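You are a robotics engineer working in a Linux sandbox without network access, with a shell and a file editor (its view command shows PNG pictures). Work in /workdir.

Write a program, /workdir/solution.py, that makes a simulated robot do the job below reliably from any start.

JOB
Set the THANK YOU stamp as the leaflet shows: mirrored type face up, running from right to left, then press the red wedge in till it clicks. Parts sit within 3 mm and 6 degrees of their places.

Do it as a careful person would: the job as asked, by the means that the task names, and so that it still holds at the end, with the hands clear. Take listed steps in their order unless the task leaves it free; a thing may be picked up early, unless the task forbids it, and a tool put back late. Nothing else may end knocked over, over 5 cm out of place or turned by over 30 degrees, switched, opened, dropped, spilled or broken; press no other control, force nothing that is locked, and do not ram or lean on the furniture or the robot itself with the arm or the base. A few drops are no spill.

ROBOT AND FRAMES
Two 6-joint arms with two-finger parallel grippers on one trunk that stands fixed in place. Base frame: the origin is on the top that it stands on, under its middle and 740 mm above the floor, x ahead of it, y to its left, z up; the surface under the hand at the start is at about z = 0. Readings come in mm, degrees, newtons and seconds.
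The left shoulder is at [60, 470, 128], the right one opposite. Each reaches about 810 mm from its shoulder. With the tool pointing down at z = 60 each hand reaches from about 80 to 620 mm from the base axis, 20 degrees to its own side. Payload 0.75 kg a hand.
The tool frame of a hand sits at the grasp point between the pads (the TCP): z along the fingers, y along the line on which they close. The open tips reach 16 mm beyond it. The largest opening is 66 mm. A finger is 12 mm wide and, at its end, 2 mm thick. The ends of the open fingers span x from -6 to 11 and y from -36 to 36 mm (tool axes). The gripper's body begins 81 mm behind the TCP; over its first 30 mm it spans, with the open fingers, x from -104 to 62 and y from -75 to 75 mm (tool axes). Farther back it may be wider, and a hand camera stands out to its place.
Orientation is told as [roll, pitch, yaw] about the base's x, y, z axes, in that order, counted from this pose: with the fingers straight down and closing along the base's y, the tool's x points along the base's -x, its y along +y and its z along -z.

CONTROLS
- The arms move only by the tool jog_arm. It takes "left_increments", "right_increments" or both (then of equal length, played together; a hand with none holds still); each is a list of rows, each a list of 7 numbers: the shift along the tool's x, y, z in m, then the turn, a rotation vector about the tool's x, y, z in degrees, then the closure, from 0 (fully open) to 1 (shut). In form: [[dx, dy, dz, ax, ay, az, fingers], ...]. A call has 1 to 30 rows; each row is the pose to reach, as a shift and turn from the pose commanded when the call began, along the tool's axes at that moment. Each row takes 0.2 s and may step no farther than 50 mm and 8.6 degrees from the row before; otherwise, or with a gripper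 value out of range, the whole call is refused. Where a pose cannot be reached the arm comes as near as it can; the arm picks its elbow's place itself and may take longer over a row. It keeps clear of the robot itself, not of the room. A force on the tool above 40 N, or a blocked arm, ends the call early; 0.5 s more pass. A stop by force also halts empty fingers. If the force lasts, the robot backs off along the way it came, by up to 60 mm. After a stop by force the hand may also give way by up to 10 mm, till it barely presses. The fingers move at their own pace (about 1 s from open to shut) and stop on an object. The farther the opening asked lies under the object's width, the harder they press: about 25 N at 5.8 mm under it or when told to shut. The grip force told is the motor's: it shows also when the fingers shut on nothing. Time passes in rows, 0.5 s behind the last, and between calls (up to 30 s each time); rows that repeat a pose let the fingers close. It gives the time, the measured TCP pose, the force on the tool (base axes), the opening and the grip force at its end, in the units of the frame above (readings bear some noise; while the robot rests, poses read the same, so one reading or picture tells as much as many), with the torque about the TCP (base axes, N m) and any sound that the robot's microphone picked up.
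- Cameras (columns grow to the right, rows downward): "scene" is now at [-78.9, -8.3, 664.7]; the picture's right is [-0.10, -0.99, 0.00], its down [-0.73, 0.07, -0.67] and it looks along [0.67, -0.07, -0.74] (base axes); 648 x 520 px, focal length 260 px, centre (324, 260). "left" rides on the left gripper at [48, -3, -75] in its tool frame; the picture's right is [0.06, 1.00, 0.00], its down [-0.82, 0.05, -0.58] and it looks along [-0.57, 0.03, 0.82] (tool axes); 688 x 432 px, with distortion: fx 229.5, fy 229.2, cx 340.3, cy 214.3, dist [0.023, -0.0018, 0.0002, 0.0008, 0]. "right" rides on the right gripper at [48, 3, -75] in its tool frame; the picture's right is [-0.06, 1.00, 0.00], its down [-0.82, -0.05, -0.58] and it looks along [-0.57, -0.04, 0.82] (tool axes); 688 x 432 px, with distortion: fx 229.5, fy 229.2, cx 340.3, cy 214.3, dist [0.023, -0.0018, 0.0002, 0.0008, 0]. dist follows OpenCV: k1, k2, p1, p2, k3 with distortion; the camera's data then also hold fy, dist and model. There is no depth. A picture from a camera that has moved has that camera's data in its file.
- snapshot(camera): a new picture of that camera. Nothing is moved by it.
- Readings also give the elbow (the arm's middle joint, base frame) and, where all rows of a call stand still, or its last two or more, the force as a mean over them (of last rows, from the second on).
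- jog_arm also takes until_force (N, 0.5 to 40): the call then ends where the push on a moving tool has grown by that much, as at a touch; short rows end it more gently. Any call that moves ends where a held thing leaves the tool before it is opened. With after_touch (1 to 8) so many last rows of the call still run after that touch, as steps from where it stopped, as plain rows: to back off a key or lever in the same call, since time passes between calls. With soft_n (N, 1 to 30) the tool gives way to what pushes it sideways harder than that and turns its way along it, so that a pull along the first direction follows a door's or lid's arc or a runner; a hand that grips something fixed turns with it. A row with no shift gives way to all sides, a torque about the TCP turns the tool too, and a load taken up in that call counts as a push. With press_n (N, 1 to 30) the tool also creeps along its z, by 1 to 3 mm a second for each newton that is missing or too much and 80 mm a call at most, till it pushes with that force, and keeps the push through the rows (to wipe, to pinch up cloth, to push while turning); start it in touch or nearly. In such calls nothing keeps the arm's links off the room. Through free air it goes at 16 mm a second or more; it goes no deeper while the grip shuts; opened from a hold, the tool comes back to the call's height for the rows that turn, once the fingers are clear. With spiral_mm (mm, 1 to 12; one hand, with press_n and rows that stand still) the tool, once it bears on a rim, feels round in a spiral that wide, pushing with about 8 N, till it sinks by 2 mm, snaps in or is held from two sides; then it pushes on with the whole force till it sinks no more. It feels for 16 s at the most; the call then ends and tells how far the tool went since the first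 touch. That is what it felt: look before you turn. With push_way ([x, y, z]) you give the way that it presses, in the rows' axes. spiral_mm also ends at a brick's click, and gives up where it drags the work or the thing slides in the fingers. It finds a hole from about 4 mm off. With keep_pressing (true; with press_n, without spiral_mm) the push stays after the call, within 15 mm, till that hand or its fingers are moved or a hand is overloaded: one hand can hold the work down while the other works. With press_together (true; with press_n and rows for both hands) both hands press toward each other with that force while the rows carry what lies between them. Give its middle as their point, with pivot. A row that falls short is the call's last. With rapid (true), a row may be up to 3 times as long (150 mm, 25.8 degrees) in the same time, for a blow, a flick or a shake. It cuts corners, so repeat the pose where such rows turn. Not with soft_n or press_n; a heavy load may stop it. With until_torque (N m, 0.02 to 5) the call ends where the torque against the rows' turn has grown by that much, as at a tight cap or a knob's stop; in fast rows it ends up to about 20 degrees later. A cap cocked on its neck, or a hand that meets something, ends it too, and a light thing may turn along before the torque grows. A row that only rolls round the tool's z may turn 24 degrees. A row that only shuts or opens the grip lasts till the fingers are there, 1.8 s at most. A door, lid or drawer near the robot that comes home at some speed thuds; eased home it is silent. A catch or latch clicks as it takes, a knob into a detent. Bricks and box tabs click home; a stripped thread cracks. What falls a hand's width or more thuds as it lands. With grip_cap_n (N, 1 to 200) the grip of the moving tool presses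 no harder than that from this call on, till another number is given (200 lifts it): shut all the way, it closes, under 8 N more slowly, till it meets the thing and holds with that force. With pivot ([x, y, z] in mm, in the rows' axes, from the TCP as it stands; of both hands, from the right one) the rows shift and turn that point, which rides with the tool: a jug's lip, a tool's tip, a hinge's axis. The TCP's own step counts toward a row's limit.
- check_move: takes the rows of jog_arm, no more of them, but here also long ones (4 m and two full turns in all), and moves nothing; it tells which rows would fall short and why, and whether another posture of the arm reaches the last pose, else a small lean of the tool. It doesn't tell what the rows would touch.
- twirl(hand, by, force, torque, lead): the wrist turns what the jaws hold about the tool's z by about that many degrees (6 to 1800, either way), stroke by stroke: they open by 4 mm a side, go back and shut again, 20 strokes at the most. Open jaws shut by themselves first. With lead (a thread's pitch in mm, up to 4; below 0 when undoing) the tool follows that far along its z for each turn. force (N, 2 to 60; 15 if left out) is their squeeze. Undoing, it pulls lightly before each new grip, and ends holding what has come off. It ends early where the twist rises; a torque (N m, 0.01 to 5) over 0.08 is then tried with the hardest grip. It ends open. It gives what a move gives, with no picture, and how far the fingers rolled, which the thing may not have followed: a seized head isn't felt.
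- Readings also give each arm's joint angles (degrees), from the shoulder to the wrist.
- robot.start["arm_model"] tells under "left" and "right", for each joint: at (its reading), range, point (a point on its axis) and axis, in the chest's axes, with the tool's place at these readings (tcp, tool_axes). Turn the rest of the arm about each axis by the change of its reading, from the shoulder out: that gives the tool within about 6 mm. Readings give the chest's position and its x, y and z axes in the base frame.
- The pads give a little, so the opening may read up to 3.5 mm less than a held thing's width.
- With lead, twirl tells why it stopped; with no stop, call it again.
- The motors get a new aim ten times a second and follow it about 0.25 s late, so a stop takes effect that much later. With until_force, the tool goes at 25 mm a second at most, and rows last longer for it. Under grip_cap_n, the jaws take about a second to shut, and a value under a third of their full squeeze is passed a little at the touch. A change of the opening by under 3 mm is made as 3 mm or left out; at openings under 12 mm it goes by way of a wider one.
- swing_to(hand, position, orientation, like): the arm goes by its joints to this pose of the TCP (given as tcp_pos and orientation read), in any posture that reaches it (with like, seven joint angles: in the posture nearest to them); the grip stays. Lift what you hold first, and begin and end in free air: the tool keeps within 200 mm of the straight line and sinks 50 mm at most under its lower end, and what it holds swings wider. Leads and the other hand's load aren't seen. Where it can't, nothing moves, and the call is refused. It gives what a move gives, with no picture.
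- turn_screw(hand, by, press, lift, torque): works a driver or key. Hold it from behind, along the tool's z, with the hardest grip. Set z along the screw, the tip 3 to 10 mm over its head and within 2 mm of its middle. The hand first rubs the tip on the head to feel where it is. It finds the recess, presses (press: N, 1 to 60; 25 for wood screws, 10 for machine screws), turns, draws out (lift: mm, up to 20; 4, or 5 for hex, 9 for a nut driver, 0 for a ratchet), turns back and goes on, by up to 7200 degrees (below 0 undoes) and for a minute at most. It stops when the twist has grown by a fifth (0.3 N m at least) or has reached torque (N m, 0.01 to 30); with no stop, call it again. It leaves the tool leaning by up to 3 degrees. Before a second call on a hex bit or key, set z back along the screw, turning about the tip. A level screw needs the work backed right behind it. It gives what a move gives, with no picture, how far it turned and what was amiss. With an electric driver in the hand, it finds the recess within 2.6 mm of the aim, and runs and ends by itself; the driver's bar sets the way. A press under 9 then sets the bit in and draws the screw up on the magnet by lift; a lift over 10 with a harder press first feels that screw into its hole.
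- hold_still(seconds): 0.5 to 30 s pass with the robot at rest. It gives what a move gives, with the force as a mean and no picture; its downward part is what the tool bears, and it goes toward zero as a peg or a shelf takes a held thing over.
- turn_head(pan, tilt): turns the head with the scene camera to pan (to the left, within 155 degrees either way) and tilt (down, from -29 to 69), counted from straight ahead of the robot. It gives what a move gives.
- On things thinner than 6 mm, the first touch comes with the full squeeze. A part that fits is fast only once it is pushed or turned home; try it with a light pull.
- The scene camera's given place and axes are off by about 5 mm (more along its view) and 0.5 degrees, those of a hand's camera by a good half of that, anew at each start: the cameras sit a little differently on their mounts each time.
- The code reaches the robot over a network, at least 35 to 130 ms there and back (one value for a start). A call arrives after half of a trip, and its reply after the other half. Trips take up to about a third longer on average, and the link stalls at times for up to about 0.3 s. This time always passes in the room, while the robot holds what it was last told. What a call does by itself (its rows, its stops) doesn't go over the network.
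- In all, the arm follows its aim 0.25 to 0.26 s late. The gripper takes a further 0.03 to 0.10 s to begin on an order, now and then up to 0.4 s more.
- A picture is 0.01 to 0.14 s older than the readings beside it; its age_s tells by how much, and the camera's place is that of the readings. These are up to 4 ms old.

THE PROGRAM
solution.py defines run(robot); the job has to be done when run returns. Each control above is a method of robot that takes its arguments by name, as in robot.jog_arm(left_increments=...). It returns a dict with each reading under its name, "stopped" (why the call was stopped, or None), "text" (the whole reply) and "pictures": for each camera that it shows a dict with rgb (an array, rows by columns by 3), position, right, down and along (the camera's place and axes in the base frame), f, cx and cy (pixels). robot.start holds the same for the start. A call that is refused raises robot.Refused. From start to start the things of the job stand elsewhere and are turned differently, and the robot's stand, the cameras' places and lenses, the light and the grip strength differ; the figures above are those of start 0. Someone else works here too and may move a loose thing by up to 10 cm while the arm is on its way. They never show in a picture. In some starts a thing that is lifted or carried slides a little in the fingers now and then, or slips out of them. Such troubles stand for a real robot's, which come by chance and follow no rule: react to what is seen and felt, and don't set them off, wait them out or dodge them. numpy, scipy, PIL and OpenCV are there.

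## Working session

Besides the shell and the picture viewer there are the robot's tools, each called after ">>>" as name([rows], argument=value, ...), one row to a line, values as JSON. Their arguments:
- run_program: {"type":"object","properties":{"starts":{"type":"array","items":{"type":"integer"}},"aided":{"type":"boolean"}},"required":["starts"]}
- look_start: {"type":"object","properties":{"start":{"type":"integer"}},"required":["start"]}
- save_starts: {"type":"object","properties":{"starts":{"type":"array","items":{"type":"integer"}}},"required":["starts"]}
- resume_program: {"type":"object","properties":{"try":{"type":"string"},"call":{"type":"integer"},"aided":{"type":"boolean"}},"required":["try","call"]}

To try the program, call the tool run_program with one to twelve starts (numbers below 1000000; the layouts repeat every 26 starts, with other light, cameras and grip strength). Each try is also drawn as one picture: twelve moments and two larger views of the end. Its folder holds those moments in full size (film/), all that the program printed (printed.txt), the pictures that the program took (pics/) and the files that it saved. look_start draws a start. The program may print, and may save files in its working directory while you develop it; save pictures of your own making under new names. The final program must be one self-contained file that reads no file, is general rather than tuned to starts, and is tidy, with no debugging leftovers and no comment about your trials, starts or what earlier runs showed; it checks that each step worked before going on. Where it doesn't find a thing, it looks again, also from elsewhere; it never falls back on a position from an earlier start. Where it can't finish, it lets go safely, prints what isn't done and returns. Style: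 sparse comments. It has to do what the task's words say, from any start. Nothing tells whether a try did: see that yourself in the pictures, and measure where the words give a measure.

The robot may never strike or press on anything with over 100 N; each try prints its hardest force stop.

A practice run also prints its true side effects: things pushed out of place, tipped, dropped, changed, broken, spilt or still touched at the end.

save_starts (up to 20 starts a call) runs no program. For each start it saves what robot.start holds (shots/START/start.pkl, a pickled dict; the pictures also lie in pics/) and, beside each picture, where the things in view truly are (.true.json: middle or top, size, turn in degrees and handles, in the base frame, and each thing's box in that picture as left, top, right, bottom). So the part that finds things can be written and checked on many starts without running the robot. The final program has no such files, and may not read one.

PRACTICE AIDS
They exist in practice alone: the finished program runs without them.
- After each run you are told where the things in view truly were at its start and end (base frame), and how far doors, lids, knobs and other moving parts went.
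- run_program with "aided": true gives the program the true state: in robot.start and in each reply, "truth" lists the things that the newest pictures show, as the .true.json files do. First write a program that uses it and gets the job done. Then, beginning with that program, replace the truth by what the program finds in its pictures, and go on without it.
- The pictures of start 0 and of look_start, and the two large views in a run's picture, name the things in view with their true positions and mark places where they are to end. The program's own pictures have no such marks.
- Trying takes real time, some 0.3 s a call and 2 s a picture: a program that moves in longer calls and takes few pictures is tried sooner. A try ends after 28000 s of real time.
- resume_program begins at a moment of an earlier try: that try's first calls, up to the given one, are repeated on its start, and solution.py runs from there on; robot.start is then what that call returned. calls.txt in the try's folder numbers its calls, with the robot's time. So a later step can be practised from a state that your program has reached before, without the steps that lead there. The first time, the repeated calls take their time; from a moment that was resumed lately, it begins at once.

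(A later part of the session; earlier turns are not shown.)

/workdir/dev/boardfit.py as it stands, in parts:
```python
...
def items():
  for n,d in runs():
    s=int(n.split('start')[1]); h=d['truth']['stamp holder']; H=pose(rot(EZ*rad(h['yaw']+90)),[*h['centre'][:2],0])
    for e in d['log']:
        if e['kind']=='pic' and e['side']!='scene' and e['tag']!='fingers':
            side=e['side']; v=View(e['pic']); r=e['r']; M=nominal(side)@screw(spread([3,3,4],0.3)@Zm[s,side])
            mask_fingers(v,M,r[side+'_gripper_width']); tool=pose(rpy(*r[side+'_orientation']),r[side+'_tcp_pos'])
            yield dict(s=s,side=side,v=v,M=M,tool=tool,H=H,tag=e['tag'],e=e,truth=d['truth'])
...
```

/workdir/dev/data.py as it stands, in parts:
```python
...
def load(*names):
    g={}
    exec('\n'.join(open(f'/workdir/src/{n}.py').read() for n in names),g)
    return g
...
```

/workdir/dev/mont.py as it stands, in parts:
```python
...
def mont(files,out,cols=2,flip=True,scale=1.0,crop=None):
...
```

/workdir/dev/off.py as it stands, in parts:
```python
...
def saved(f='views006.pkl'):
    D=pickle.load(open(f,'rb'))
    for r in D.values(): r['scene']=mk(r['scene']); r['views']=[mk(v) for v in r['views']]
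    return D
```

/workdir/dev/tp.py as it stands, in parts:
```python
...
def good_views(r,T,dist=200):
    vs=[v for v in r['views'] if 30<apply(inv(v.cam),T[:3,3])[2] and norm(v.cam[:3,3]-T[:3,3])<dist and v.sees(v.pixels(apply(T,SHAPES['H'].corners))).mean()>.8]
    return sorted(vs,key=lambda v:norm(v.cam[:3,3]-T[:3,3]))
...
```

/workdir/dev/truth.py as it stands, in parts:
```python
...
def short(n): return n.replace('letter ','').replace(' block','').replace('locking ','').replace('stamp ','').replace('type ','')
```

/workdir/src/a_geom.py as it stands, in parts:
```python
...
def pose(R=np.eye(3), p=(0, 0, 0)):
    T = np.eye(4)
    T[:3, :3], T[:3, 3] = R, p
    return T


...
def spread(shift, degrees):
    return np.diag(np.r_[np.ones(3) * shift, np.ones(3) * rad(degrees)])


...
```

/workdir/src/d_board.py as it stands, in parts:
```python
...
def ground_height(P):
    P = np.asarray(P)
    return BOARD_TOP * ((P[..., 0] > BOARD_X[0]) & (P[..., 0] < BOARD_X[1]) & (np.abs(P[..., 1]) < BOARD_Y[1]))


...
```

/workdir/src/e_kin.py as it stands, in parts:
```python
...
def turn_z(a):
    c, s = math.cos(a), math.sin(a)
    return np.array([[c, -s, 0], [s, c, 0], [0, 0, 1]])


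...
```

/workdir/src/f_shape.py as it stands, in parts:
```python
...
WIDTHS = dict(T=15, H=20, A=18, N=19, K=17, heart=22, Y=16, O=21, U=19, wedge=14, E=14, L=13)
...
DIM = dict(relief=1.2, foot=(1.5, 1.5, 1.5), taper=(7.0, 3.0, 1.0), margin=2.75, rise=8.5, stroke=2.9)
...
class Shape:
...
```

```bash
cd /workdir; cat src/e_kin.py src/f_shape.py; cat dev/data.py dev/off.py dev/tp.py dev/mont.py dev/lib1.py
```

```text
# The arms: nominal kinematics, and the errors of the readings as learnt from pictures of the board

SIDES = ("left", "right")
JOINT_RANGE = rad([[-170, 170], [-100, 66], [5, 172], [-150, 150], [8, 120], [-170, 170]])
UPPER_ARM, FOREARM, HAND = np.array([59.55, 0, 300]), 300.0, 199.7


def turn_y(a):
    c, s = math.cos(a), math.sin(a)
    return np.array([[c, 0, s], [0, 1, 0], [-s, 0, c]])


def turn_z(a):
    c, s = math.cos(a), math.sin(a)
    return np.array([[c, -s, 0], [s, c, 0], [0, 0, 1]])


class Chain:
    def __init__(self, side):
        self.sign = -1 if side == "left" else 1
        self.shoulder = np.array([60.0, -470.0 * self.sign, 128.0])

    def links(self, q):
        """The tool's pose, the elbow and the wrist."""
        R = turn_z(self.sign * q[0]) @ turn_y(q[1])
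        elbow = self.shoulder + R @ UPPER_ARM
        R = R @ turn_y(q[2])
        wrist = elbow + FOREARM * R[:, 2]
        R = R @ turn_z(self.sign * q[3]) @ turn_y(q[4]) @ turn_z(self.sign * q[5])
        return pose(R, wrist + HAND * R[:, 2]), elbow, wrist

    def forward(self, q):
        return self.links(q)[0]

    def inverse(self, T):
        w = T[:3, 3] - HAND * T[:3, 2] - self.shoulder
        r, upper = math.hypot(w[0], w[1]), norm(UPPER_ARM)
        c = (r * r + w[2] ** 2 - upper ** 2 - FOREARM ** 2) / (2 * upper * FOREARM)
        bend, crook = math.acos(min(1, max(-1, c))), math.atan2(UPPER_ARM[0], UPPER_ARM[2])
        swing = math.atan2(w[1], w[0])
        lift = math.atan2(r, w[2]) - math.atan2(FOREARM * math.sin(bend), upper + FOREARM * math.cos(bend))
        M = (turn_z(swing) @ turn_y(lift + bend)).T @ T[:3, :3]
        return np.array([self.sign * swing, lift - crook, bend + crook, self.sign * math.atan2(M[1, 2], M[0, 2]),
                         math.acos(min(1, max(-1, M[2, 2]))), self.sign * math.atan2(M[2, 1], -M[2, 0])])

    @staticmethod
    def allows(q):
        return q[2] > rad(32) and bool(np.all((q > JOINT_RANGE[:, 0]) & (q < JOINT_RANGE[:, 1])))


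class Calibration:
    """Kalman filter over the board's place and, for each arm, its joint offsets, base and tool."""

    def __init__(self, board):
        self.board0 = pose(turn_z(math.atan2(board[1, 0], board[0, 0])), [*board[:2, 3], 0])
        arm = np.r_[rad([0.7, 1, 1, 3, 3, 3]), 2, 2, 2.5, rad([0.3, 0.4, 0.1]), 0.7, 0.5, 1, rad([0.15] * 3)]
        self.x = np.zeros(3 + 2 * len(arm))
        self.P = np.diag(np.r_[10, 10, rad(0.8), arm, arm] ** 2)
        self.chains = {side: Chain(side) for side in SIDES}

    def parts(self, side, x=None):
        x = self.x if x is None else x
        own = x[3:21] if side == "left" else x[21:]
        shoulder = pose(p=self.chains[side].shoulder)
        base = inv(self.board(x)) @ shoulder @ screw(own[6:12]) @ inv(shoulder)
        return base, own[:6], screw(own[12:])

    def board(self, x=None):
        x = self.x if x is None else x
        return self.board0 @ pose(turn_z(x[2]), (x[0], x[1], 0))

    def tool(self, side, q, x=None):
        base, offsets, end = self.parts(side, x)
        return base @ self.chains[side].forward(q + offsets) @ end

    def board_may_have_moved(self, shift):
        self.P[:3, :3] += np.diag([shift, shift, shift / 250]) ** 2

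    def correct(self, side, q, view, mount, blocks):
        """Fit the board in a hand's picture, learn from it and set the view's camera pose."""
        tool = self.tool(side, q)
        view.cam = tool @ mount
        steps = np.eye(len(self.x)) * 1e-4
        J = np.array([gap(tool @ inv(self.tool(side, q, self.x + d)), HERE) for d in steps]).T / 1e-4
        noise = twists_in(inv(tool), spread(0.2, 0.07))
        B = np.linalg.cholesky(J @ self.P @ J.T + noise @ noise.T)
        loose = np.sqrt(np.trace((twists_in(tool, B)[:3]) @ twists_in(tool, B)[:3].T))
        fit = Fit([view], lambda v, T: board_edges(v, T, blocks), HERE, B, min(45, 8 * loose) * (loose > 1.2))
        if fit.mass < 25 or fit.quality < 0.3:
            return False
        gain = self.P @ np.linalg.solve(B, J).T
        self.x = self.x + gain @ fit.z
        self.P = self.P - gain @ (np.eye(6) - np.linalg.inv(np.eye(6) + 0.3 * fit.info)) @ gain.T
        view.cam = inv(fit.T) @ view.cam
        return True


# The parts: x across the row, y toward the letter's top, z out of the type face

ROW = ("T", "H", "A", "N", "K", "heart", "Y", "O", "U", "wedge")
WIDTHS = dict(T=15, H=20, A=18, N=19, K=17, heart=22, Y=16, O=21, U=19, wedge=14, E=14, L=13)
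ARC = np.linspace(0, 2 * np.pi, 49)
STROKES = dict(
    T=[[(-1, 1), (1, 1)], [(0, 1), (0, -1)]],
    H=[[(-1, -1), (-1, 1)], [(1, -1), (1, 1)], [(-1, 0), (1, 0)]],
    A=[[(-1, -1), (0, 1), (1, -1)], [(-0.65, -0.33), (0.65, -0.33)]],
    N=[[(-1, 1), (-1, -1), (1, 1), (1, -1)]],
    K=[[(1, -1), (1, 1)], [(1, -0.24), (-1, 1)], [(0.3, 0.18), (-1, -1)]],
    Y=[[(-1, 1), (0, 0), (1, 1)], [(0, 0), (0, -1)]],
    O=[np.c_[np.cos(ARC), np.sin(ARC)]],
    U=[[(1, 1), *np.c_[np.cos(ARC[:25]), -0.22 - 0.78 * np.sin(ARC[:25])], (-1, 1)]],
    E=[[(-1, 1), (1, 1), (1, -1), (-1, -1)], [(1, 0), (-0.5, 0)]],
    L=[[(1, 1), (1, -1), (-1, -1)]])
INK_SCALE, INK_HALF = 10, 160
DIM = dict(relief=1.2, foot=(1.5, 1.5, 1.5), taper=(7.0, 3.0, 1.0), margin=2.75, rise=8.5, stroke=2.9)


def draw_ink(name):
    ink = np.zeros((2 * INK_HALF + 1,) * 2, np.uint8)
    if name == "heart":
        y = 2.5 + 13 * np.cos(ARC) - 5 * np.cos(2 * ARC) - 2 * np.cos(3 * ARC) - np.cos(4 * ARC)
        curve = 0.6 * np.c_[16 * np.sin(ARC) ** 3, y]
        return cv2.fillPoly(ink, [np.rint(curve * INK_SCALE + INK_HALF).astype(np.int32)], 1)
    for line in STROKES[name]:
        curve = np.array(line) * [WIDTHS[name] / 2 - DIM["margin"], DIM["rise"]]
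        cv2.polylines(ink, [np.rint(curve * INK_SCALE + INK_HALF).astype(np.int32)], False, 1,
                      round(DIM["stroke"] * INK_SCALE))
    return ink


class Shape:
    def __init__(self, name):
        self.name, self.typed = name, name != "wedge"
        self.half = np.array([WIDTHS[name], 24, 25 if self.typed else 21]) / 2
        self.box = np.array([-self.half, self.half])
        self.twofold = name in ("H", "N", "O", "wedge")
        x, y, z = self.half
        self.face_z = z - DIM["relief"] * self.typed
        rise, dx, dy = DIM["foot"] if self.typed else DIM["taper"]
        rings = [(x - dx, y - dy, -z), (x, y, rise - z), (x, y, self.face_z)]
        self.corners = np.array([(a * s, b * t, c) for a, b, c in rings for s, t in ((-1, -1), (1, -1), (1, 1), (-1, 1))])
        faces = [(8, 9, 10, 11), (3, 2, 1, 0)] + [(k + i, k + (i + 1) % 4, k + 4 + (i + 1) % 4, k + 4 + i)
                                                  for k in (0, 4) for i in range(4)]
        loops = self.corners[np.array(faces)]
        self.middles = loops.mean(1)
        self.normals = np.cross(loops[:, 2] - loops[:, 0], loops[:, 3] - loops[:, 1])
        self.normals /= norm(self.normals, axis=1, keepdims=True)
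        owner = {(f[i - 1], f[i]): n for n, f in enumerate(faces) for i in range(4)}
        body, between = [], []
        for (a, b), n in owner.items():
            if a < b:
                body.append(edge(self.corners[a], self.corners[b], EZ, ANY, 2.5))
                between += [sorted((n, owner[b, a]))] * len(body[-1])
        self.body, self.between = np.vstack(body), np.array(between)
        self.body[:, 6:9] = -self.body[:, :3] / norm(self.body[:, :3], axis=1, keepdims=True)
        if self.typed:
            self.ink = draw_ink(name)
            self.letter = self.trace_ink()
            u, v = np.meshgrid(np.arange(1 - x, x - 0.9), np.arange(1 - y, y - 0.9))
            self.face = np.c_[u.ravel(), v.ravel(), np.full(u.size, z - 0.5)]
            soft = cv2.GaussianBlur(self.ink.astype(np.float32), (0, 0), 0.6 * INK_SCALE)
            self.pattern = -soft[tuple(np.rint(self.face[:, 1::-1].T * INK_SCALE + INK_HALF).astype(int))]

    def trace_ink(self):
        out = []
        for c in cv2.findContours(self.ink, cv2.RETR_LIST, cv2.CHAIN_APPROX_NONE)[0]:
            c = (c[:, 0] - INK_HALF) / INK_SCALE
            t = (np.roll(c, -4, 0) - np.roll(c, 4, 0))[::18]
            t /= norm(t, axis=1, keepdims=True)
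            zero = np.zeros(len(t))
            out.append(np.c_[c[::18], zero, t, zero, t[:, 1], -t[:, 0], zero, np.tile(DARK, (len(t), 1)) / 3 ** 0.5, zero + 1])
        return np.vstack(out)

    def edges(self, view, T, others=(), letter=True):
        """The edges that the view should show, each with the colour step against what lies behind it."""
        eye = apply(inv(T), view.cam[:3, 3])
        facing = ((eye - self.middles) * self.normals).sum(1) / norm(eye)
        shown = (facing > 0.02)[self.between]
        at_plate = (self.between[:, 0] == 0) & shown[:, 0] & self.typed
        outline = shown.sum(1) == 1
        E = self.body.copy()
        P = apply(T, E[:, :3])
        ray = P - view.cam[:3, 3]
        on_board = ground_height(P + ray * (BOARD_TOP - P[:, 2:]) / np.minimum(ray[:, 2:], -1e-3)) > 0
        tints = [(-0.15, -0.42, -0.89), (0.7, 0.68, 0.2)] if self.typed else [(0.1, -0.72, -0.68), (0.86, -0.4, -0.3)]
        E[:, 9:12] = np.array(tints)[on_board.astype(int)]
        E[at_plate & outline, 9:12] = 3 ** -0.5
        E[at_plate & ~outline, 6:12] = [0, 0, 0, -0.2, 0.2, 0.96]
        E[at_plate & ~outline, 6:8] = -E[at_plate & ~outline, :2] / 12
        E = E[np.where(at_plate, on_board | ~outline, outline)]
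        if self.typed and letter and facing[0] > 0.25:
            L = self.letter.copy()
            L[:, 2] = np.where(((eye - L[:, :3]) * L[:, 6:9]).sum(1) > 0, self.half[2], self.face_z)
            E = np.vstack([E, L])
        return E[~hidden(apply(T, E[:, :3]), view.cam[:3, 3], others)]


SHAPES = {name: Shape(name) for name in WIDTHS}
import pickle,glob,sys
sys.path.insert(0,'/workdir/dev')
def load(*names):
    g={}
    exec('\n'.join(open(f'/workdir/src/{n}.py').read() for n in names),g)
    return g
def runs(pat='006_start*'):
    for f in sorted(glob.glob(f'/workdir/runs/{pat}/log.pkl')):
        yield f.split('/')[-2],pickle.load(open(f,'rb'))
from data import *
globals().update(load('a_geom','b_view','c_finger','d_board','e_kin','f_shape'))
from truth import truth,short
from mont import mont
from lib1 import rpy
import time
np.set_printoptions(precision=1,suppress=True,linewidth=170)
deg=lambda g:g*[1,1,1,57.3,57.3,57.3]
def readq(r,side): return Chain(side).inverse(pose(rpy(*r[side+'_orientation']),r[side+'_tcp_pos']))
def told(side):
    s=1 if side=='left' else -1
    al=np.array([-0.5738,0.0345*s,0.8183]); al/=norm(al); r=np.array([0.0598*s,0.998,0]); r-=al*(al@r); r/=norm(r)
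    return pose(np.array([r,np.cross(al,r),al]).T,[47.6,-2.9*s,-75.2])
def replay(d,verbose=False):
    sv=View([e for e in d['log'] if e['kind']=='pic' and e['side']=='scene'][0]['pic']); T=find_board(sv); sv.cam=inv(T)@sv.cam; cal=Calibration(T)
    h=d['truth']['stamp holder']; H=pose(rot(EZ*rad(h['yaw']+90)),[*h['centre'][:2],0]); views=[]
    if verbose:
        L=d['truth']['leaflet']; t=time.time(); F=find_leaflet(sv); print('leaflet',deg(gap(F,inv(H)@pose(turn_z(rad(L['yaw']+90)),[*L['centre'][:2],0])@pose(p=(-96.5,0,0)))),time.time()-t)
    for side in SIDES:
        P=[e for e in d['log'] if e['kind']=='pic' and e['side']==side]
        M=find_mount([(View(d['start']['pictures'][side]),66),(View(P[0]['pic']),66)],told(side))
        if verbose: print('mount',deg(gap(M,told(side))))
        P=[e for e in P if e['tag']!='fingers']; P=[P[-2]]+P[2::-1]+P[3:]
        for e in P:
            v=View(e['pic']); q=readq(e['r'],side); mask_fingers(v,M,e['r'][side+'_gripper_width']); t=time.time(); pred=cal.tool(side,q)
            ok=cal.correct(side,q,v,M,[]); v.tag=e['tag']; v.side=side; v.q=q; v.M=M; v.ok=ok; views.append(v)
            if verbose: print('  %-20s'%e['tag'],ok,deg(gap(v.cam@inv(M),pred)),'%.2f'%(time.time()-t))
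    for v in views:
        pred=cal.tool(v.side,v.q)@v.M
        if verbose: print(np.abs(deg(gap(v.cam,pred))).max().round(1),end=' ')
        v.cam=pred; P,x=cal.P,cal.x; cal.correct(v.side,v.q,v,v.M,[]); cal.P,cal.x=P,x
    if verbose: print('board',deg(gap(cal.board(),H)))
    return dict(scene=sv,views=views,H=H,truth=d['truth'],cal=cal)
if __name__=='__main__':
    out={}
    for n,d in runs('006_start*'):
        r=replay(d,True); out[n]=dict(H=r['H'],truth=r['truth'],scene=vars(r['scene']),views=[{**vars(v),'img':v.img.astype(np.uint8)} for v in r['views']])
    pickle.dump(out,open('views006.pkl','wb'))
def mk(dct):
    v=View.__new__(View); v.__dict__.update(dct); v.img=v.img.astype(np.float32); return v
def saved(f='views006.pkl'):
    D=pickle.load(open(f,'rb'))
    for r in D.values(): r['scene']=mk(r['scene']); r['views']=[mk(v) for v in r['views']]
    return D
from off import *
def nm(name):
    n=short(name); return n.upper() if len(n)==1 else n
def true_poses(name,t,H):
    """candidate poses for a truth entry"""
    c=np.array(t['centre'],float); c[2]=np.mean(t['foot_top_z']); out=[]
    if t['tilt']==0: return [inv(H)@pose(turn_z(rad(t['yaw'])),c)]
    for a in range(0,360,15 if t['tilt']!=90 else 90):
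        for k in ((0,1,2,3) if t['tilt']==90 else (0,)):
            ax=turn_z(rad(a+t['yaw']))@EX
            out.append(inv(H)@pose(rot(ax*rad(t['tilt']))@turn_z(rad(t['yaw']+90*k)),c))
    return out
def crop(v,T,E,size=260,half=26):
    c=v.pixels(T[:3,3]); r=half*v.focal[0]/apply(inv(v.cam),T[:3,3])[2]; k=size/(2*r)
    A=np.array([[k,0,size/2-k*c[0]],[0,k,size/2-k*c[1]]]); im=cv2.warpAffine((255*(v.img[:,:,::-1]/255)**.75).astype(np.uint8),A,(size,size),flags=cv2.INTER_CUBIC)
    if E is not None:
      for u in v.pixels(apply(T,E[:,:3])): cv2.circle(im,tuple(np.rint(A@[*u,1]).astype(int)),1,(0,255,0),-1)
    return im
def good_views(r,T,dist=200):
    vs=[v for v in r['views'] if 30<apply(inv(v.cam),T[:3,3])[2] and norm(v.cam[:3,3]-T[:3,3])<dist and v.sees(v.pixels(apply(T,SHAPES['H'].corners))).mean()>.8]
    return sorted(vs,key=lambda v:norm(v.cam[:3,3]-T[:3,3]))
if __name__=='__main__':
  D=saved(); ims=[]; fits=[]
  for n,r in D.items():
    for name,t in r['truth'].items():
        if nm(name) not in SHAPES: continue
        S=SHAPES[nm(name)]; best=None
        for T in true_poses(name,t,r['H']):
            vs=good_views(r,T,230)[:5]
            if not vs: continue
            f=Fit(vs,S.edges,T,spread(.7,1.5 if t['tilt'] in(0,90) else 5))
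            if best is None or f.quality>best.quality: best=f; T0=T; bv=vs
        if best is None: continue
        print(n[9:],nm(name),t['tilt'],len(bv),'%.2f'%best.quality,deg(gap(best.T,T0))); fits.append((n,nm(name),best.T,t['tilt']))
        if t['tilt'] or nm(name) in 'KU':
            for v in bv[:2]: ims.append(crop(v,best.T,S.edges(v,best.T)))
  pickle.dump(fits,open('fits006.pkl','wb'))
  mont(ims,'a.png',cols=7)
  print(sorted(t['tilt'] for s in range(26) for k,t in truth(s).items() if 'block' in k and t['tilt']), [t['tilt'] for s in range(26) for k,t in truth(s).items() if 'wedge' in k])
import cv2,numpy as np,sys
def mont(files,out,cols=2,flip=True,scale=1.0,crop=None):
    ims=[]
    for f in files:
        im=cv2.imread(f) if isinstance(f,str) else f
        if flip: im=im[::-1,::-1].copy()
        if crop: im=im[crop[1]:crop[3],crop[0]:crop[2]]
        if scale!=1: im=cv2.resize(im,None,fx=scale,fy=scale,interpolation=cv2.INTER_CUBIC if scale>1 else cv2.INTER_AREA)
        im=np.ascontiguousarray(im)
        if isinstance(f,str): cv2.putText(im,f.split('/')[-1],(5,15),0,.5,(0,255,255),1)
        ims.append(im)
    h=max(i.shape[0] for i in ims); w=max(i.shape[1] for i in ims)
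    ims=[cv2.copyMakeBorder(i,0,h-i.shape[0],0,w-i.shape[1],0) for i in ims]
    while len(ims)%cols: ims.append(np.zeros_like(ims[0]))
    cv2.imwrite(out,np.vstack([np.hstack(ims[i:i+cols]) for i in range(0,len(ims),cols)]))
import numpy as np, math, pickle, time
from scipy.spatial.transform import Rotation as Rot
DOWN=np.diag([-1.,1,-1])
def rot(v): return Rot.from_rotvec(v).as_matrix()
def logr(R): return Rot.from_matrix(R).as_rotvec()
def pose(R=np.eye(3),p=(0,0,0)):
    T=np.eye(4); T[:3,:3]=R; T[:3,3]=p; return T
def inv(T): return pose(T[:3,:3].T,-T[:3,:3].T@T[:3,3])
def rpy(r,p,y): return Rot.from_euler('xyz',[r,p,y],degrees=True).as_matrix()@DOWN
def Rz(a): c,s=math.cos(a),math.sin(a); return np.array([[c,-s,0],[s,c,0],[0,0,1.]])
def Ry(a): c,s=math.cos(a),math.sin(a); return np.array([[c,0,s],[0,1.,0],[-s,0,c]])
JI=[0,1,3,4,5,6]
LIM=np.radians([[-175,175],[-104,70],[2,178],[-175,175],[-105,126],[-175,175]])
class Kin:
    def __init__(s,side):
        s.sg=-1. if side=='left' else 1.; s.sh=np.array([60.,-470*s.sg,128])
    def fk(s,q,full=False):
        R1=Rz(s.sg*q[0]); R2=R1@Ry(q[1]); e=s.sh+R2@[59.55,0,300]; R3=R2@Ry(q[2]); w=e+R3[:,2]*300
        R4=R3@Rz(s.sg*q[3]); R5=R4@Ry(q[4]); R6=R5@Rz(s.sg*q[5]); T=pose(R6,w+199.7*R6[:,2])
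        if not full: return T
        A=np.array([[0,0,s.sg],R1[:,1],R1[:,1],s.sg*R3[:,2],R4[:,1],s.sg*R5[:,2]]); P=np.array([s.sh,s.sh,e,w,w,w])
        return T,np.vstack([np.cross(A,T[:3,3]-P).T,A.T]),P,A
    def ik(s,T):
        w=T[:3,3]-199.7*T[:3,2]-s.sh; a=math.atan2(w[1],w[0]); r=math.hypot(w[0],w[1]); d=math.hypot(r,w[2])
        u=math.hypot(59.55,300); b=math.atan2(59.55,300); c=(d*d-u*u-9e4)/(600*u)
        if abs(c)>0.995: return None
        e=math.acos(c); q2=math.atan2(r,w[2])-math.atan2(300*math.sin(e),u+300*c)-b; q3=e+b
        M=(Rz(a)@Ry(q2+q3)).T@T[:3,:3]
        q=np.array([s.sg*a,q2,q3,s.sg*math.atan2(M[1,2],M[0,2]),math.acos(np.clip(M[2,2],-1,1)),s.sg*math.atan2(M[2,1],-M[2,0])])
        return q if np.all(q>LIM[:,0]+.02) and np.all(q<LIM[:,1]-.02) else None
class Arm:
    def __init__(s,robot,side,log):
        s.r=robot; s.side=side; s.log=log; s.k=Kin(side)
        s.last=robot.start; s.T=s.read(); s.g=0.
    def read(s): return pose(rpy(*s.last[s.side+'_orientation']),s.last[s.side+'_tcp_pos'])
    def send(s,Ts,**kw):
        while Ts:
            part,Ts=Ts[:30],Ts[30:]
            rows=[]
            for T in part:
                D=inv(s.T)@T; rows.append([float(v) for v in [*(D[:3,3]/1000),*np.degrees(logr(D[:3,:3])),s.g]])
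            s.last=s.r.jog_arm(**{s.side+'_increments':rows},**kw); s.T=part[-1]
        s.log.append(dict(kind='move',side=s.side,cmd=s.T,path=part,kw=kw,r={k:v for k,v in s.last.items() if k!='pictures'}))
        if s.last['stopped']: print('STOP',s.last['stopped'])
    def go(s,p,R=None,g=None,hold=1,step=30,**kw):
        T=pose(s.T[:3,:3] if R is None else R,p)
        if g is not None: s.g=g
        q0=s.k.ik(s.T); q1=s.k.ik(T)
        if q1 is None: print('unreach',s.side,p); return False
        n=int(max(1,np.ceil(np.linalg.norm(T[:3,3]-s.T[:3,3])/step)))
        while True:
            Ts=[pose(s.k.fk(q0+(q1-q0)*k/n)[:3,:3],s.T[:3,3]+(T[:3,3]-s.T[:3,3])*k/n) for k in range(n+1)]
            if max(np.linalg.norm(logr(a[:3,:3].T@b[:3,:3])) for a,b in zip(Ts,Ts[1:]))<np.radians(8.4): break
            n+=1
        s.send(Ts[1:]+[T]*hold,**kw); return True
    def snap(s,cam=None,tag=''):
        o=s.r.snapshot(camera=cam or s.side)
        s.log.append(dict(kind='pic',side=cam or s.side,tag=tag,pic=o['pictures'][cam or s.side],truth=o.get('truth'),cmd=s.T,r={k:v for k,v in s.last.items() if k!='pictures'}))
def look(yaw,lean=0): return rpy(0,0,yaw)@Ry(np.radians(lean))
```

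```bash
cd /workdir; cat solution.py | tail -60; cat dev/truth.py; ls start0/pics pics | head -30; cat runs/006_start1/printed.txt | head -20
```

```text
        while Ts:
            part,Ts=Ts[:30],Ts[30:]
            rows=[]
            for T in part:
                D=inv(s.T)@T; rows.append([float(v) for v in [*(D[:3,3]/1000),*np.degrees(logr(D[:3,:3])),s.g]])
            s.last=s.r.jog_arm(**{s.side+'_increments':rows},**kw); s.T=part[-1]
        s.log.append(dict(kind='move',side=s.side,cmd=s.T,path=part,kw=kw,r={k:v for k,v in s.last.items() if k!='pictures'}))
        if s.last['stopped']: print('STOP',s.last['stopped'])
    def go(s,p,R=None,g=None,hold=1,step=30,**kw):
        T=pose(s.T[:3,:3] if R is None else R,p)
        if g is not None: s.g=g
        q0=s.k.ik(s.T); q1=s.k.ik(T)
        if q1 is None: print('unreach',s.side,p); return False
        n=int(max(1,np.ceil(np.linalg.norm(T[:3,3]-s.T[:3,3])/step)))
        while True:
            Ts=[pose(s.k.fk(q0+(q1-q0)*k/n)[:3,:3],s.T[:3,3]+(T[:3,3]-s.T[:3,3])*k/n) for k in range(n+1)]
            if max(np.linalg.norm(logr(a[:3,:3].T@b[:3,:3])) for a,b in zip(Ts,Ts[1:]))<np.radians(8.4): break
            n+=1
        s.send(Ts[1:]+[T]*hold,**kw); return True
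    def snap(s,cam=None,tag=''):
        o=s.r.snapshot(camera=cam or s.side)
        s.log.append(dict(kind='pic',side=cam or s.side,tag=tag,pic=o['pictures'][cam or s.side],truth=o.get('truth'),cmd=s.T,r={k:v for k,v in s.last.items() if k!='pictures'}))
def look(yaw,lean=0): return rpy(0,0,yaw)@Ry(np.radians(lean))
def run(robot):
    log=[]; t0=time.time()
    tr=robot.start['truth']; tr={t['name']:t for t in tr}
    h=tr['stamp holder']; hy=h['yaw']+90; H=pose(Rz(np.radians(hy)),[*h['centre'][:2],0])
    def at(x,y,z): return (H@[x,y,z,1])[:3]
    L=Arm(robot,'left',log); R=Arm(robot,'right',log)
    for A,s in ((L,1),(R,-1)):
        A.last=robot.swing_to(hand=A.side,position=[230,s*380,240],orientation=[0,0,-s*25]); A.T=pose(look(-s*25),[230,s*380,240])
        log.append(dict(kind='swing',side=A.side,cmd=A.T,path=[],r={k:v for k,v in A.last.items() if k!='pictures'}))
        A.snap(tag='fingers')
    for A,s in ((L,1),(R,-1)):
        for lean in (0,-35,25):
            A.go(at(65,s*40,100),look(hy-s*90,lean),g=0.55)
            if lean==0: A.snap(tag='holder')
            A.go(at(65,s*40,42),step=10)
            A.snap(tag='holder')
            for i in range(5):
                A.go(A.T[:3,3]-[0,0,6],step=3,hold=0); log[-1]['tag']='down'
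            A.snap(tag='touch')
            A.go(at(65,s*40,100))
        A.go([230,s*400,260],look(-s*20))
    A=L; q0=np.radians([40,-15,125,0,65,-20]); u=np.array([.7,1,-1.3,0,.7,1.]); A.go(A.k.fk(q0)[:3,3]+[0,0,50],A.k.fk(q0)[:3,:3])
    for steps,n in (([.5],8),([1],8),([2],8),([4],8),([8],8),([1]*4,8),([2]*4,8),([1]*8,8),([8,8,4,2,1,.5],6),([4,0,0,0],8)):
        q=q0.copy(); T=A.k.fk(q); A.go(T[:3,3]+[0,0,60],T[:3,:3]); 
        def nxt(d):
            global _q
            J=A.k.fk(q,True)[1]; return u*d/np.linalg.norm(J[:3]@u)
        P=[]
        q=q0+np.radians([0,-14,0,0,0,0]); T=A.k.fk(q); A.go(T[:3,3],T[:3,:3])
        for i in range(3): q=q+nxt(8); P.append(A.k.fk(q))
        A.send(P); log[-1]['tag']='pre'
        for i in range(n):
            P=[]
            for d in steps: q=q+nxt(d); P.append(A.k.fk(q))
            A.send(P); log[-1]['tag']=str(steps)
    print('t',time.time()-t0)
    pickle.dump(dict(log=log,truth=tr,start=robot.start),open('log.pkl','wb'))
import json
def truth(s):
    d={}
    for c in ['scene','left','right']:
        t=json.load(open(f'/workdir/shots/{s}/pics/000_{c}.true.json'))
        for o in t['things']:
            d[o['name']]=o
    return d
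def short(n): return n.replace('letter ','').replace(' block','').replace('locking ','').replace('stamp ','').replace('type ','')
pics:

start0/pics:
000_left.json
000_left.png
000_right.json
000_right.png
000_scene.json
000_scene.png
t 143.46524381637573
```

View /workdir/start0/pics/000_scene.png

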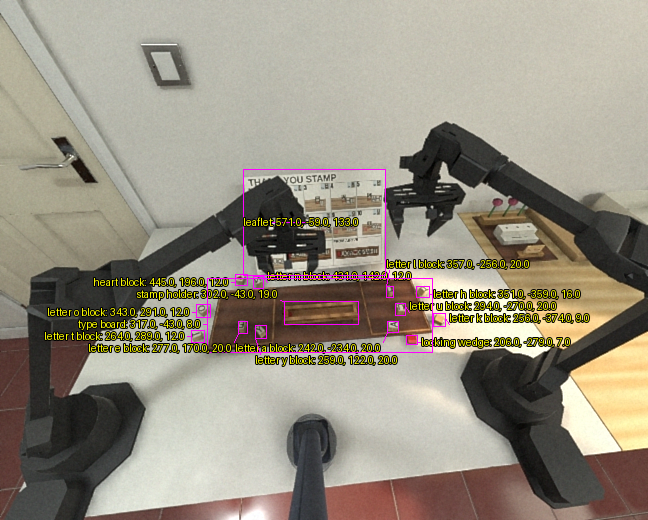

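View /workdir/start0/pics/000_left.png

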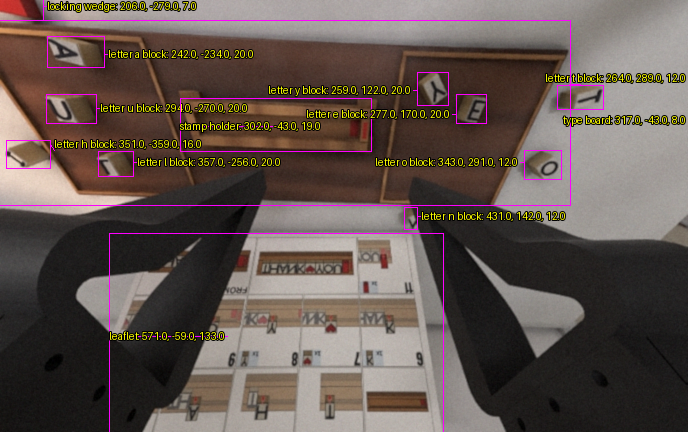

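```bash
cd /workdir/dev; cat > t2.py <<'E'
from off import *
D=saved()
for n,r in D.items():
    print(n,len(r['views']))
    for i,v in enumerate(r['views']): print('  ',i,v.side,v.tag,v.ok,v.cam[:3,3].round(0))
    break
r=D['006_start14']
ims=[v.img[:,:,::-1].astype(np.uint8) for v in r['views'][:6]]
mont(ims,'a.png',cols=2)
s=r['scene']; im=s.img[:,:,::-1].astype(np.uint8)
cv2.imwrite('b.png',cv2.resize(im[150:420,120:540],None,fx=3,fy=3,interpolation=cv2.INTER_CUBIC))
print({short(k):(t['centre'],t['yaw'],t['tilt'],t['size']) for k,t in r['truth'].items()})
E
python t2.py
```

```text
006_start1 36
   0 left holder True [-51.  61. 176.]
   1 left survey True [-70. 220. 224.]
   2 left survey True [ 22. 241. 226.]
   3 left survey True [120. 244. 228.]
   4 left near letter t block True [ 41. 329. 152.]
   5 left near letter n block True [ 96. 229. 153.]
   6 left near heart block True [113. 328. 142.]
   7 left near letter y block True [ 90. 182. 145.]
   8 left near letter o block True [ -2. 390. 143.]
   9 left near letter e block True [-20. 265. 152.]
   10 left holder True [ -2. 131. 177.]
   11 left holder True [ -1. 121. 149.]
   12 left holder True [ -0.  62. 141.]
   13 left holder True [  0.  14. 127.]
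   14 left holder True [ -1. -48. 154.]
   15 left holder True [ -5.  12. 139.]
   16 left holder True [-51.  61. 176.]
   17 left holder True [-23.  38. 187.]
   18 right holder True [-56. -49. 172.]
   19 right survey True [ -73. -208.  225.]
   20 right survey True [  18. -229.  226.]
   21 right survey False [ 115. -233.  228.]
   22 right near letter h block True [ -14. -275.  157.]
   23 right near letter a block True [  10. -144.  151.]
   24 right near letter k block True [  73. -374.  152.]
   25 right near letter u block True [  15. -253.  157.]
   26 right near locking wedge True [  -8. -246.  146.]
   27 right near letter l block True [  59. -259.  156.]
   28 right holder True [  -6. -129.  178.]
   29 right holder True [  -4. -117.  150.]
   30 right holder True [ -5. -60. 138.]
   31 right holder True [ -6. -16. 121.]
   32 right holder True [ -0.  59. 148.]
   33 right holder True [ -0.   2. 137.]
   34 right holder True [-56. -49. 172.]
   35 right holder True [-31. -30. 181.]
{'t': ([195.0, 180.0, 8.0], 17.0, 90, [15.0, 24.0, 25.0]), 'h': ([350.0, -322.0, 12.0], 92.0, 0, [20.0, 24.0, 25.0]), 'a': ([269.0, -321.0, 12.0], -60.0, 0, [18.0, 24.0, 25.0]), 'n': ([443.0, 292.0, 12.0], 141.0, 0, [19.0, 24.0, 25.0]), 'k': ([278.0, -247.0, 20.0], 31.0, 0, [17.0, 24.0, 25.0]), 'heart': ([447.0, 175.0, 12.0], 19.0, 0, [22.0, 24.0, 25.0]), 'y': ([267.0, 180.0, 20.0], -15.0, 0, [16.0, 24.0, 25.0]), 'o': ([444.0, 225.0, 12.0], 108.0, 90, [21.0, 24.0, 25.0]), 'u': ([403.0, -308.0, 12.0], 65.0, 0, [19.0, 24.0, 25.0]), 'wedge': ([278.0, -172.0, 15.0], 22.0, 90, [14.0, 24.0, 21.0]), 'holder': ([302.0, 7.0, 19.0], -90.0, 0, [202.0, 46.0, 22.0]), 'board': ([317.0, 7.0, 8.0], -90.0, 0, [600.0, 190.0, 16.0]), 'l': ([357.0, -206.0, 20.0], -87.0, 0, [13.0, 24.0, 25.0]), 'e': ([277.0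, 220.0, 20.0], -95.0, 0, [14.0, 24.0, 25.0]), 'leaflet': ([580.0, -56.0, 133.0], -91.0, 0, [420.0, 193.0, 265.0])}
```

View /workdir/dev/a.png

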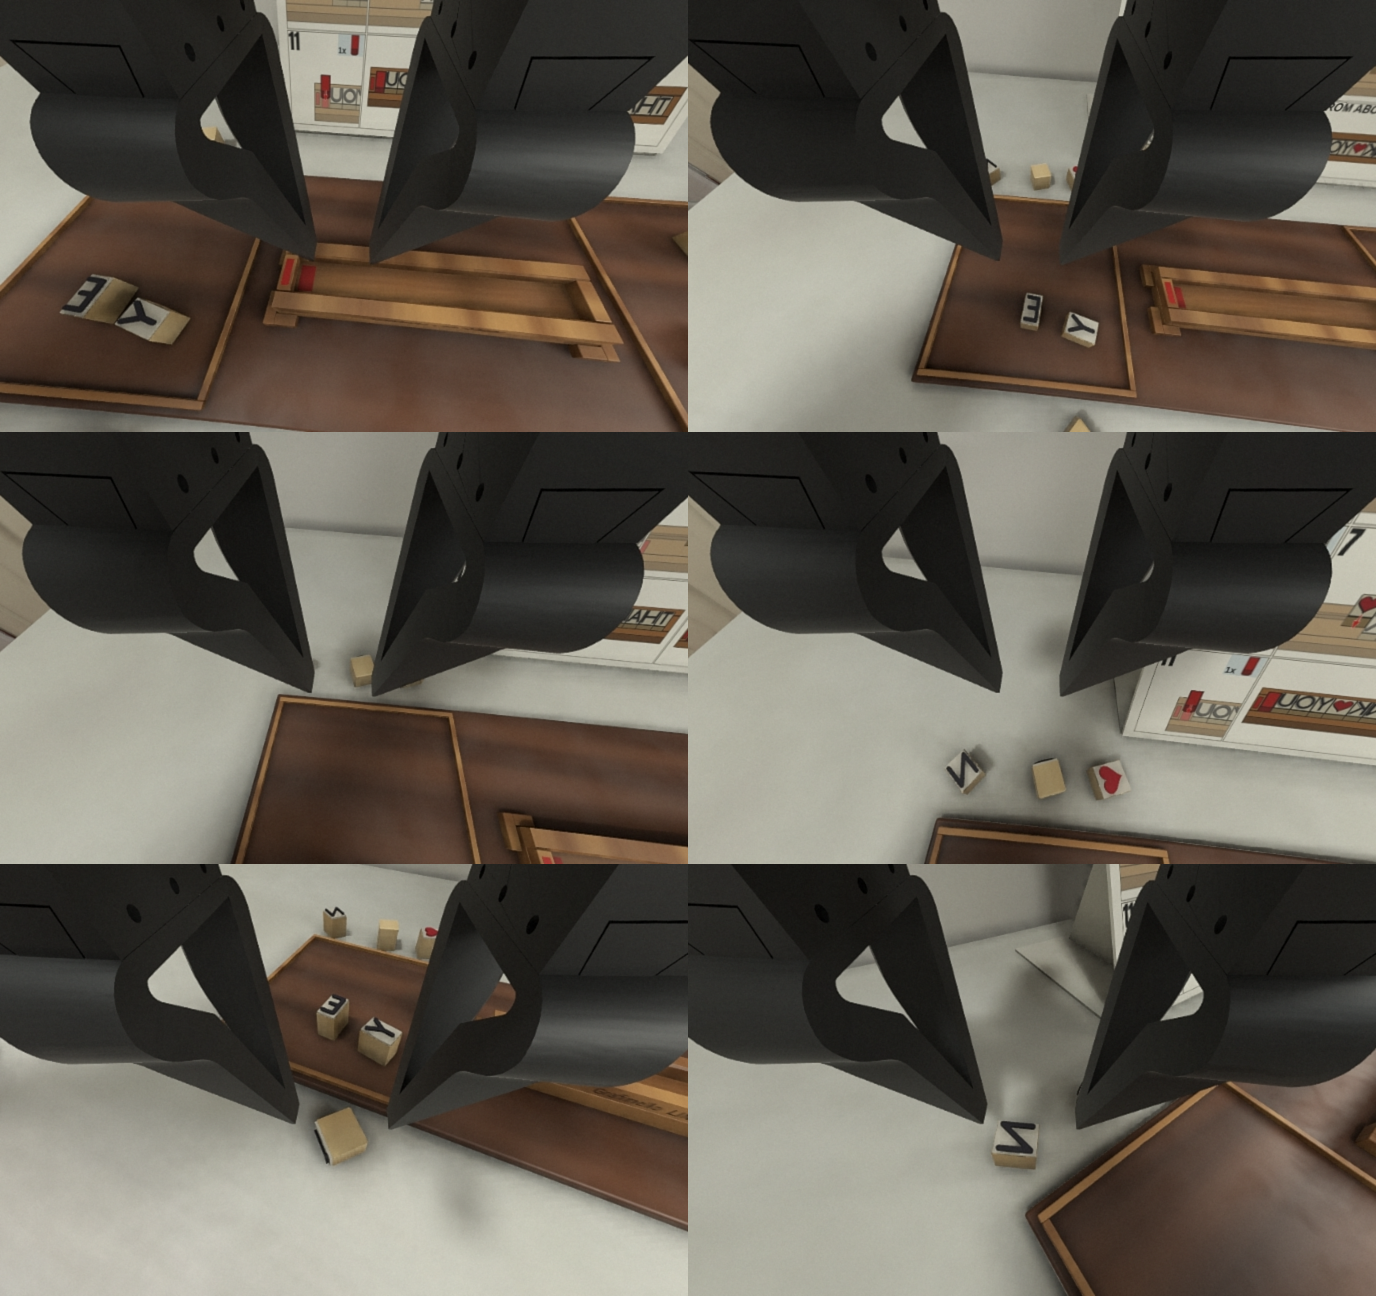

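View /workdir/dev/b.png

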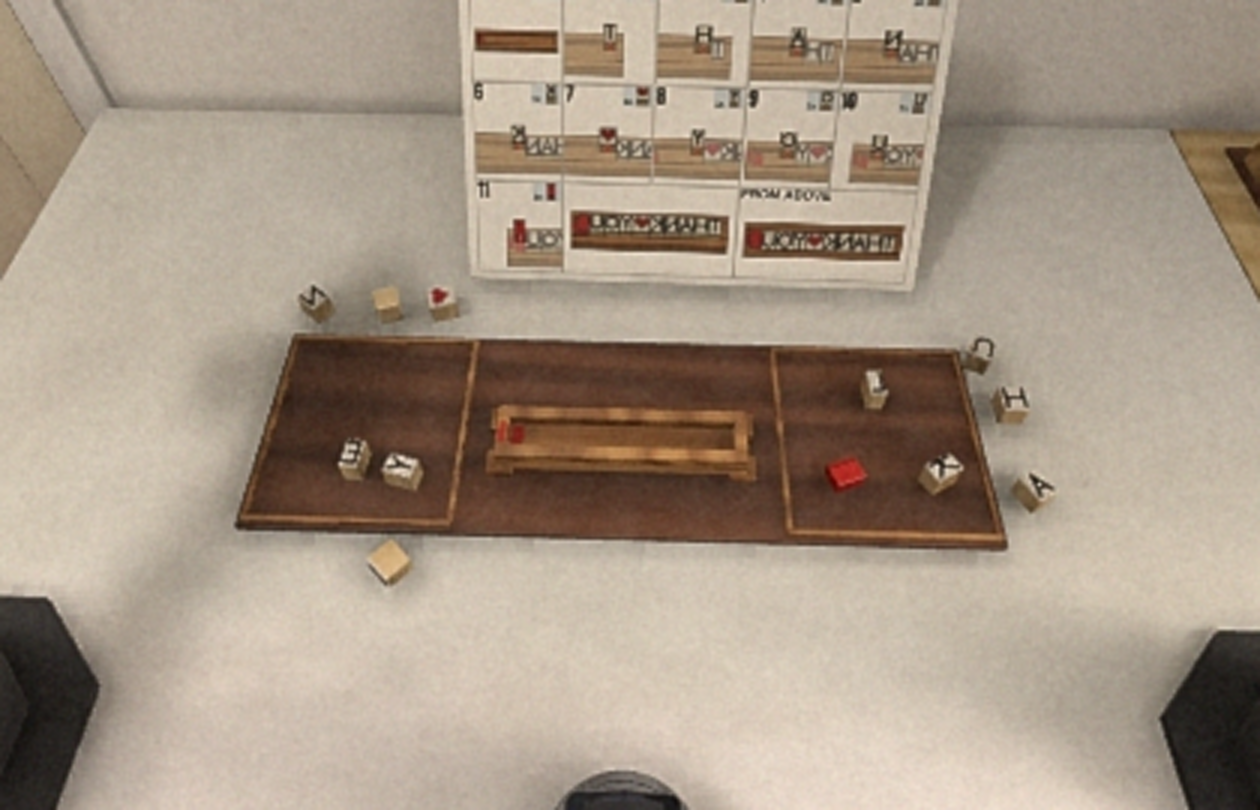

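```bash
cd /workdir/dev; cat > dim.py <<'E'
from tp import *
D=saved(); F=pickle.load(open('fits006.pkl','rb'))
def ev(**kw):
    old=dict(DIM); DIM.update(kw); S={n:Shape(n) for n in WIDTHS}; out=[]
    for n,name,T,tilt in F:
        if tilt or name=='wedge': continue
        vs=good_views(D[n],T,200)[:4]
        f=Fit(vs,S[name].edges,T,spread(.7,1.5))
        f1=Fit(vs[:1],S[name].edges,T,spread(2,3))
        out.append((f.quality,f.T[2,3]-12.5-ground_height(f.T[:3,3]),f1.T[2,3]-12.5-ground_height(f.T[:3,3]),np.degrees(np.arccos(f1.T[2,2])),f.mass))
    DIM.update(old); o=np.array(out); print(kw,'q %.3f dz %.2f+-%.2f single %.2f+-%.2f tilt %.1f mass %.0f'%(o[:,0].mean(),o[:,1].mean(),o[:,1].std(),o[:,2].mean(),o[:,2].std(),o[:,3].mean(),o[:,4].mean()))
for r in (1.2,1.6,2.0,2.4): ev(relief=r)
for f in ((1,1,1),(2,2,2),(3,1.5,1.5),(3,2,2),(4,2,2),(2,1,1),(.2,.1,.1)): ev(relief=2,foot=f)
for s in (2.6,3.2): ev(relief=2,stroke=s)
for s in (8.2,8.8): ev(relief=2,rise=s)
for s in (2.5,3): ev(relief=2,margin=s)
E
time python dim.py
```

```text
{'relief': 1.2} q 0.660 dz -0.57+-0.19 single -0.98+-0.65 tilt 0.7 mass 153
{'relief': 1.6} q 0.655 dz -0.45+-0.18 single -0.96+-0.60 tilt 0.9 mass 152
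{'relief': 2.0} q 0.632 dz -0.33+-0.20 single -0.91+-0.57 tilt 1.1 mass 147
{'relief': 2.4} q 0.595 dz -0.21+-0.25 single -0.79+-0.63 tilt 1.2 mass 135
{'relief': 2, 'foot': (1, 1, 1)} q 0.633 dz -0.29+-0.22 single -0.93+-0.57 tilt 0.8 mass 147
{'relief': 2, 'foot': (2, 2, 2)} q 0.625 dz -0.34+-0.20 single -0.90+-0.57 tilt 1.3 mass 142
{'relief': 2, 'foot': (3, 1.5, 1.5)} q 0.609 dz -0.35+-0.20 single -0.86+-0.57 tilt 1.8 mass 138
{'relief': 2, 'foot': (3, 2, 2)} q 0.605 dz -0.34+-0.20 single -0.86+-0.57 tilt 1.8 mass 137
{'relief': 2, 'foot': (4, 2, 2)} q 0.584 dz -0.32+-0.20 single -0.89+-0.49 tilt 2.2 mass 134
{'relief': 2, 'foot': (2, 1, 1)} q 0.629 dz -0.33+-0.20 single -0.90+-0.57 tilt 1.3 mass 144
{'relief': 2, 'foot': (0.2, 0.1, 0.1)} q 0.618 dz -0.25+-0.24 single -0.98+-0.58 tilt 0.6 mass 143
{'relief': 2, 'stroke': 2.6} q 0.652 dz -0.27+-0.19 single -0.59+-0.64 tilt 1.0 mass 151
{'relief': 2, 'stroke': 3.2} q 0.589 dz -0.39+-0.20 single -1.03+-0.61 tilt 1.1 mass 137
{'relief': 2, 'rise': 8.2} q 0.628 dz -0.29+-0.19 single -0.59+-0.68 tilt 1.0 mass 145
{'relief': 2, 'rise': 8.8} q 0.598 dz -0.36+-0.23 single -1.04+-0.70 tilt 1.1 mass 141
{'relief': 2, 'margin': 2.5} q 0.605 dz -0.37+-0.20 single -1.14+-0.62 tilt 1.3 mass 141
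{'relief': 2, 'margin': 3} q 0.619 dz -0.30+-0.17 single -0.60+-0.58 tilt 0.9 mass 143
real	0m6.942s
user	0m6.134s
sys	0m0.668s
```

```bash
cd /workdir/dev; sed -i 's/DIM = dict(relief=1.2,/DIM = dict(sx=0, sy=0, top=0, relief=1.2,/; s/        x, y, z = self.half$/        x, y, z = self.half - [DIM["sx"], DIM["sy"], 0]/; s/, self.half\[2\], self.face_z)/, self.half[2] - DIM["top"], self.face_z)/' ../src/f_shape.py
cat > dim.py <<'E'
from tp import *
import sys
D=saved(); F=pickle.load(open('fits006.pkl','rb'))
wedge=len(sys.argv)>1
C=[]
for n,name,T,tilt in F:
    if wedge:
        if name=='wedge' and tilt==90: C.append((name,T,good_views(D[n],T,260)[:6]))
    elif not (tilt or name=='wedge'):
        T=pose(turn_z(math.atan2(T[1,0],T[0,0])),[*T[:2,3],12.5+ground_height(T[:3,3])]); C.append((name,T,good_views(D[n],T,200)[:4]))
def ev(p,full=False):
    if wedge: DIM.update(sx=p['sx'],sy=p['sy'],taper=(p['f0'],p['f1'],p['f2']))
    else: DIM.update({k:v for k,v in p.items() if k[0]!='f'},foot=(p['f0'],p['f1'],p['f2']))
    S={n:Shape(n) for n in WIDTHS}; out=[]
    for name,T,vs in C:
        f=Fit(vs,S[name].edges,T,spread(1,2) if wedge else spread([.7,.7,.01],[.01,.01,1.5]))
        f1=Fit(vs[:1],S[name].edges,T,spread(2,3)) if full else f
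        out.append((f.quality,f1.T[2,3]-(7 if wedge else 12.5)-ground_height(T[:3,3]),np.degrees(np.arccos(min(1,f1.T[2,2])))))
    o=np.array(out)
    if full: print({k:round(v,2) for k,v in p.items()},'q %.3f single %.2f+-%.2f tilt %.1f'%(o[:,0].mean(),o[:,1].mean(),o[:,1].std(),o[:,2].mean()))
    return o[:,0].mean()
p=dict(sx=0.1,sy=0.1,top=0,relief=1.4,stroke=2.7,rise=8.4,margin=2.9,f0=1.2,f1=1.2,f2=1.2)
if wedge: p=dict(sx=0.1,sy=0.1,f0=7,f1=3,f2=1)
b=ev(p)
for step in (.4,.4,.2,.2,.1,.1):
    for k in p:
        for s in (1,-1):
            while True:
                q={**p,k:p[k]+s*step}
                if k[0]=='f' and q[k]<.15: break
                v=ev(q)
                if v>b: b,p=v,q
                else: break
    ev(p,True)
E
(python dim.py > o1 &  python dim.py w > o2; wait); cat o1 o2
```

```text
{'sx': 0.1, 'sy': 0.1, 'top': 0, 'relief': 1.8, 'stroke': 2.7, 'rise': 8.4, 'margin': 2.9, 'f0': 0.8, 'f1': 1.2, 'f2': 1.2} q 0.638 single 0.22+-0.73 tilt 0.6
{'sx': 0.1, 'sy': 0.1, 'top': 0.4, 'relief': 1.8, 'stroke': 2.7, 'rise': 8.4, 'margin': 2.9, 'f0': 0.8, 'f1': 1.2, 'f2': 1.2} q 0.638 single 0.47+-0.70 tilt 0.5
{'sx': 0.1, 'sy': 0.1, 'top': 0.2, 'relief': 2.0, 'stroke': 2.7, 'rise': 8.4, 'margin': 2.9, 'f0': 0.6, 'f1': 1.2, 'f2': 1.2} q 0.644 single 0.36+-0.72 tilt 0.6
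{'sx': 0.1, 'sy': 0.1, 'top': 0.2, 'relief': 2.0, 'stroke': 2.7, 'rise': 8.4, 'margin': 2.9, 'f0': 0.6, 'f1': 1.2, 'f2': 1.2} q 0.644 single 0.36+-0.72 tilt 0.6
{'sx': 0.0, 'sy': 0.1, 'top': 0.3, 'relief': 2.0, 'stroke': 2.7, 'rise': 8.4, 'margin': 2.8, 'f0': 0.8, 'f1': 1.2, 'f2': 1.2} q 0.653 single 0.07+-0.66 tilt 0.6
{'sx': 0.0, 'sy': 0.0, 'top': 0.3, 'relief': 2.0, 'stroke': 2.7, 'rise': 8.4, 'margin': 2.8, 'f0': 0.8, 'f1': 1.2, 'f2': 1.2} q 0.654 single -0.20+-0.69 tilt 0.6
{'sx': 0.1, 'sy': 0.1, 'f0': 5.4, 'f1': 3, 'f2': 1} q 0.652 single 0.79+-0.38 tilt 89.5
{'sx': 0.1, 'sy': 0.1, 'f0': 5.4, 'f1': 3, 'f2': 1} q 0.652 single 0.79+-0.38 tilt 89.5
{'sx': 0.1, 'sy': 0.1, 'f0': 5.4, 'f1': 3, 'f2': 1} q 0.652 single 0.79+-0.38 tilt 89.5
{'sx': 0.1, 'sy': 0.1, 'f0': 5.4, 'f1': 3, 'f2': 1} q 0.652 single 0.79+-0.38 tilt 89.5
{'sx': 0.1, 'sy': 0.1, 'f0': 5.4, 'f1': 3, 'f2': 1} q 0.652 single 0.79+-0.38 tilt 89.5
{'sx': 0.1, 'sy': 0.1, 'f0': 5.4, 'f1': 3, 'f2': 1} q 0.652 single 0.79+-0.38 tilt 89.5
```

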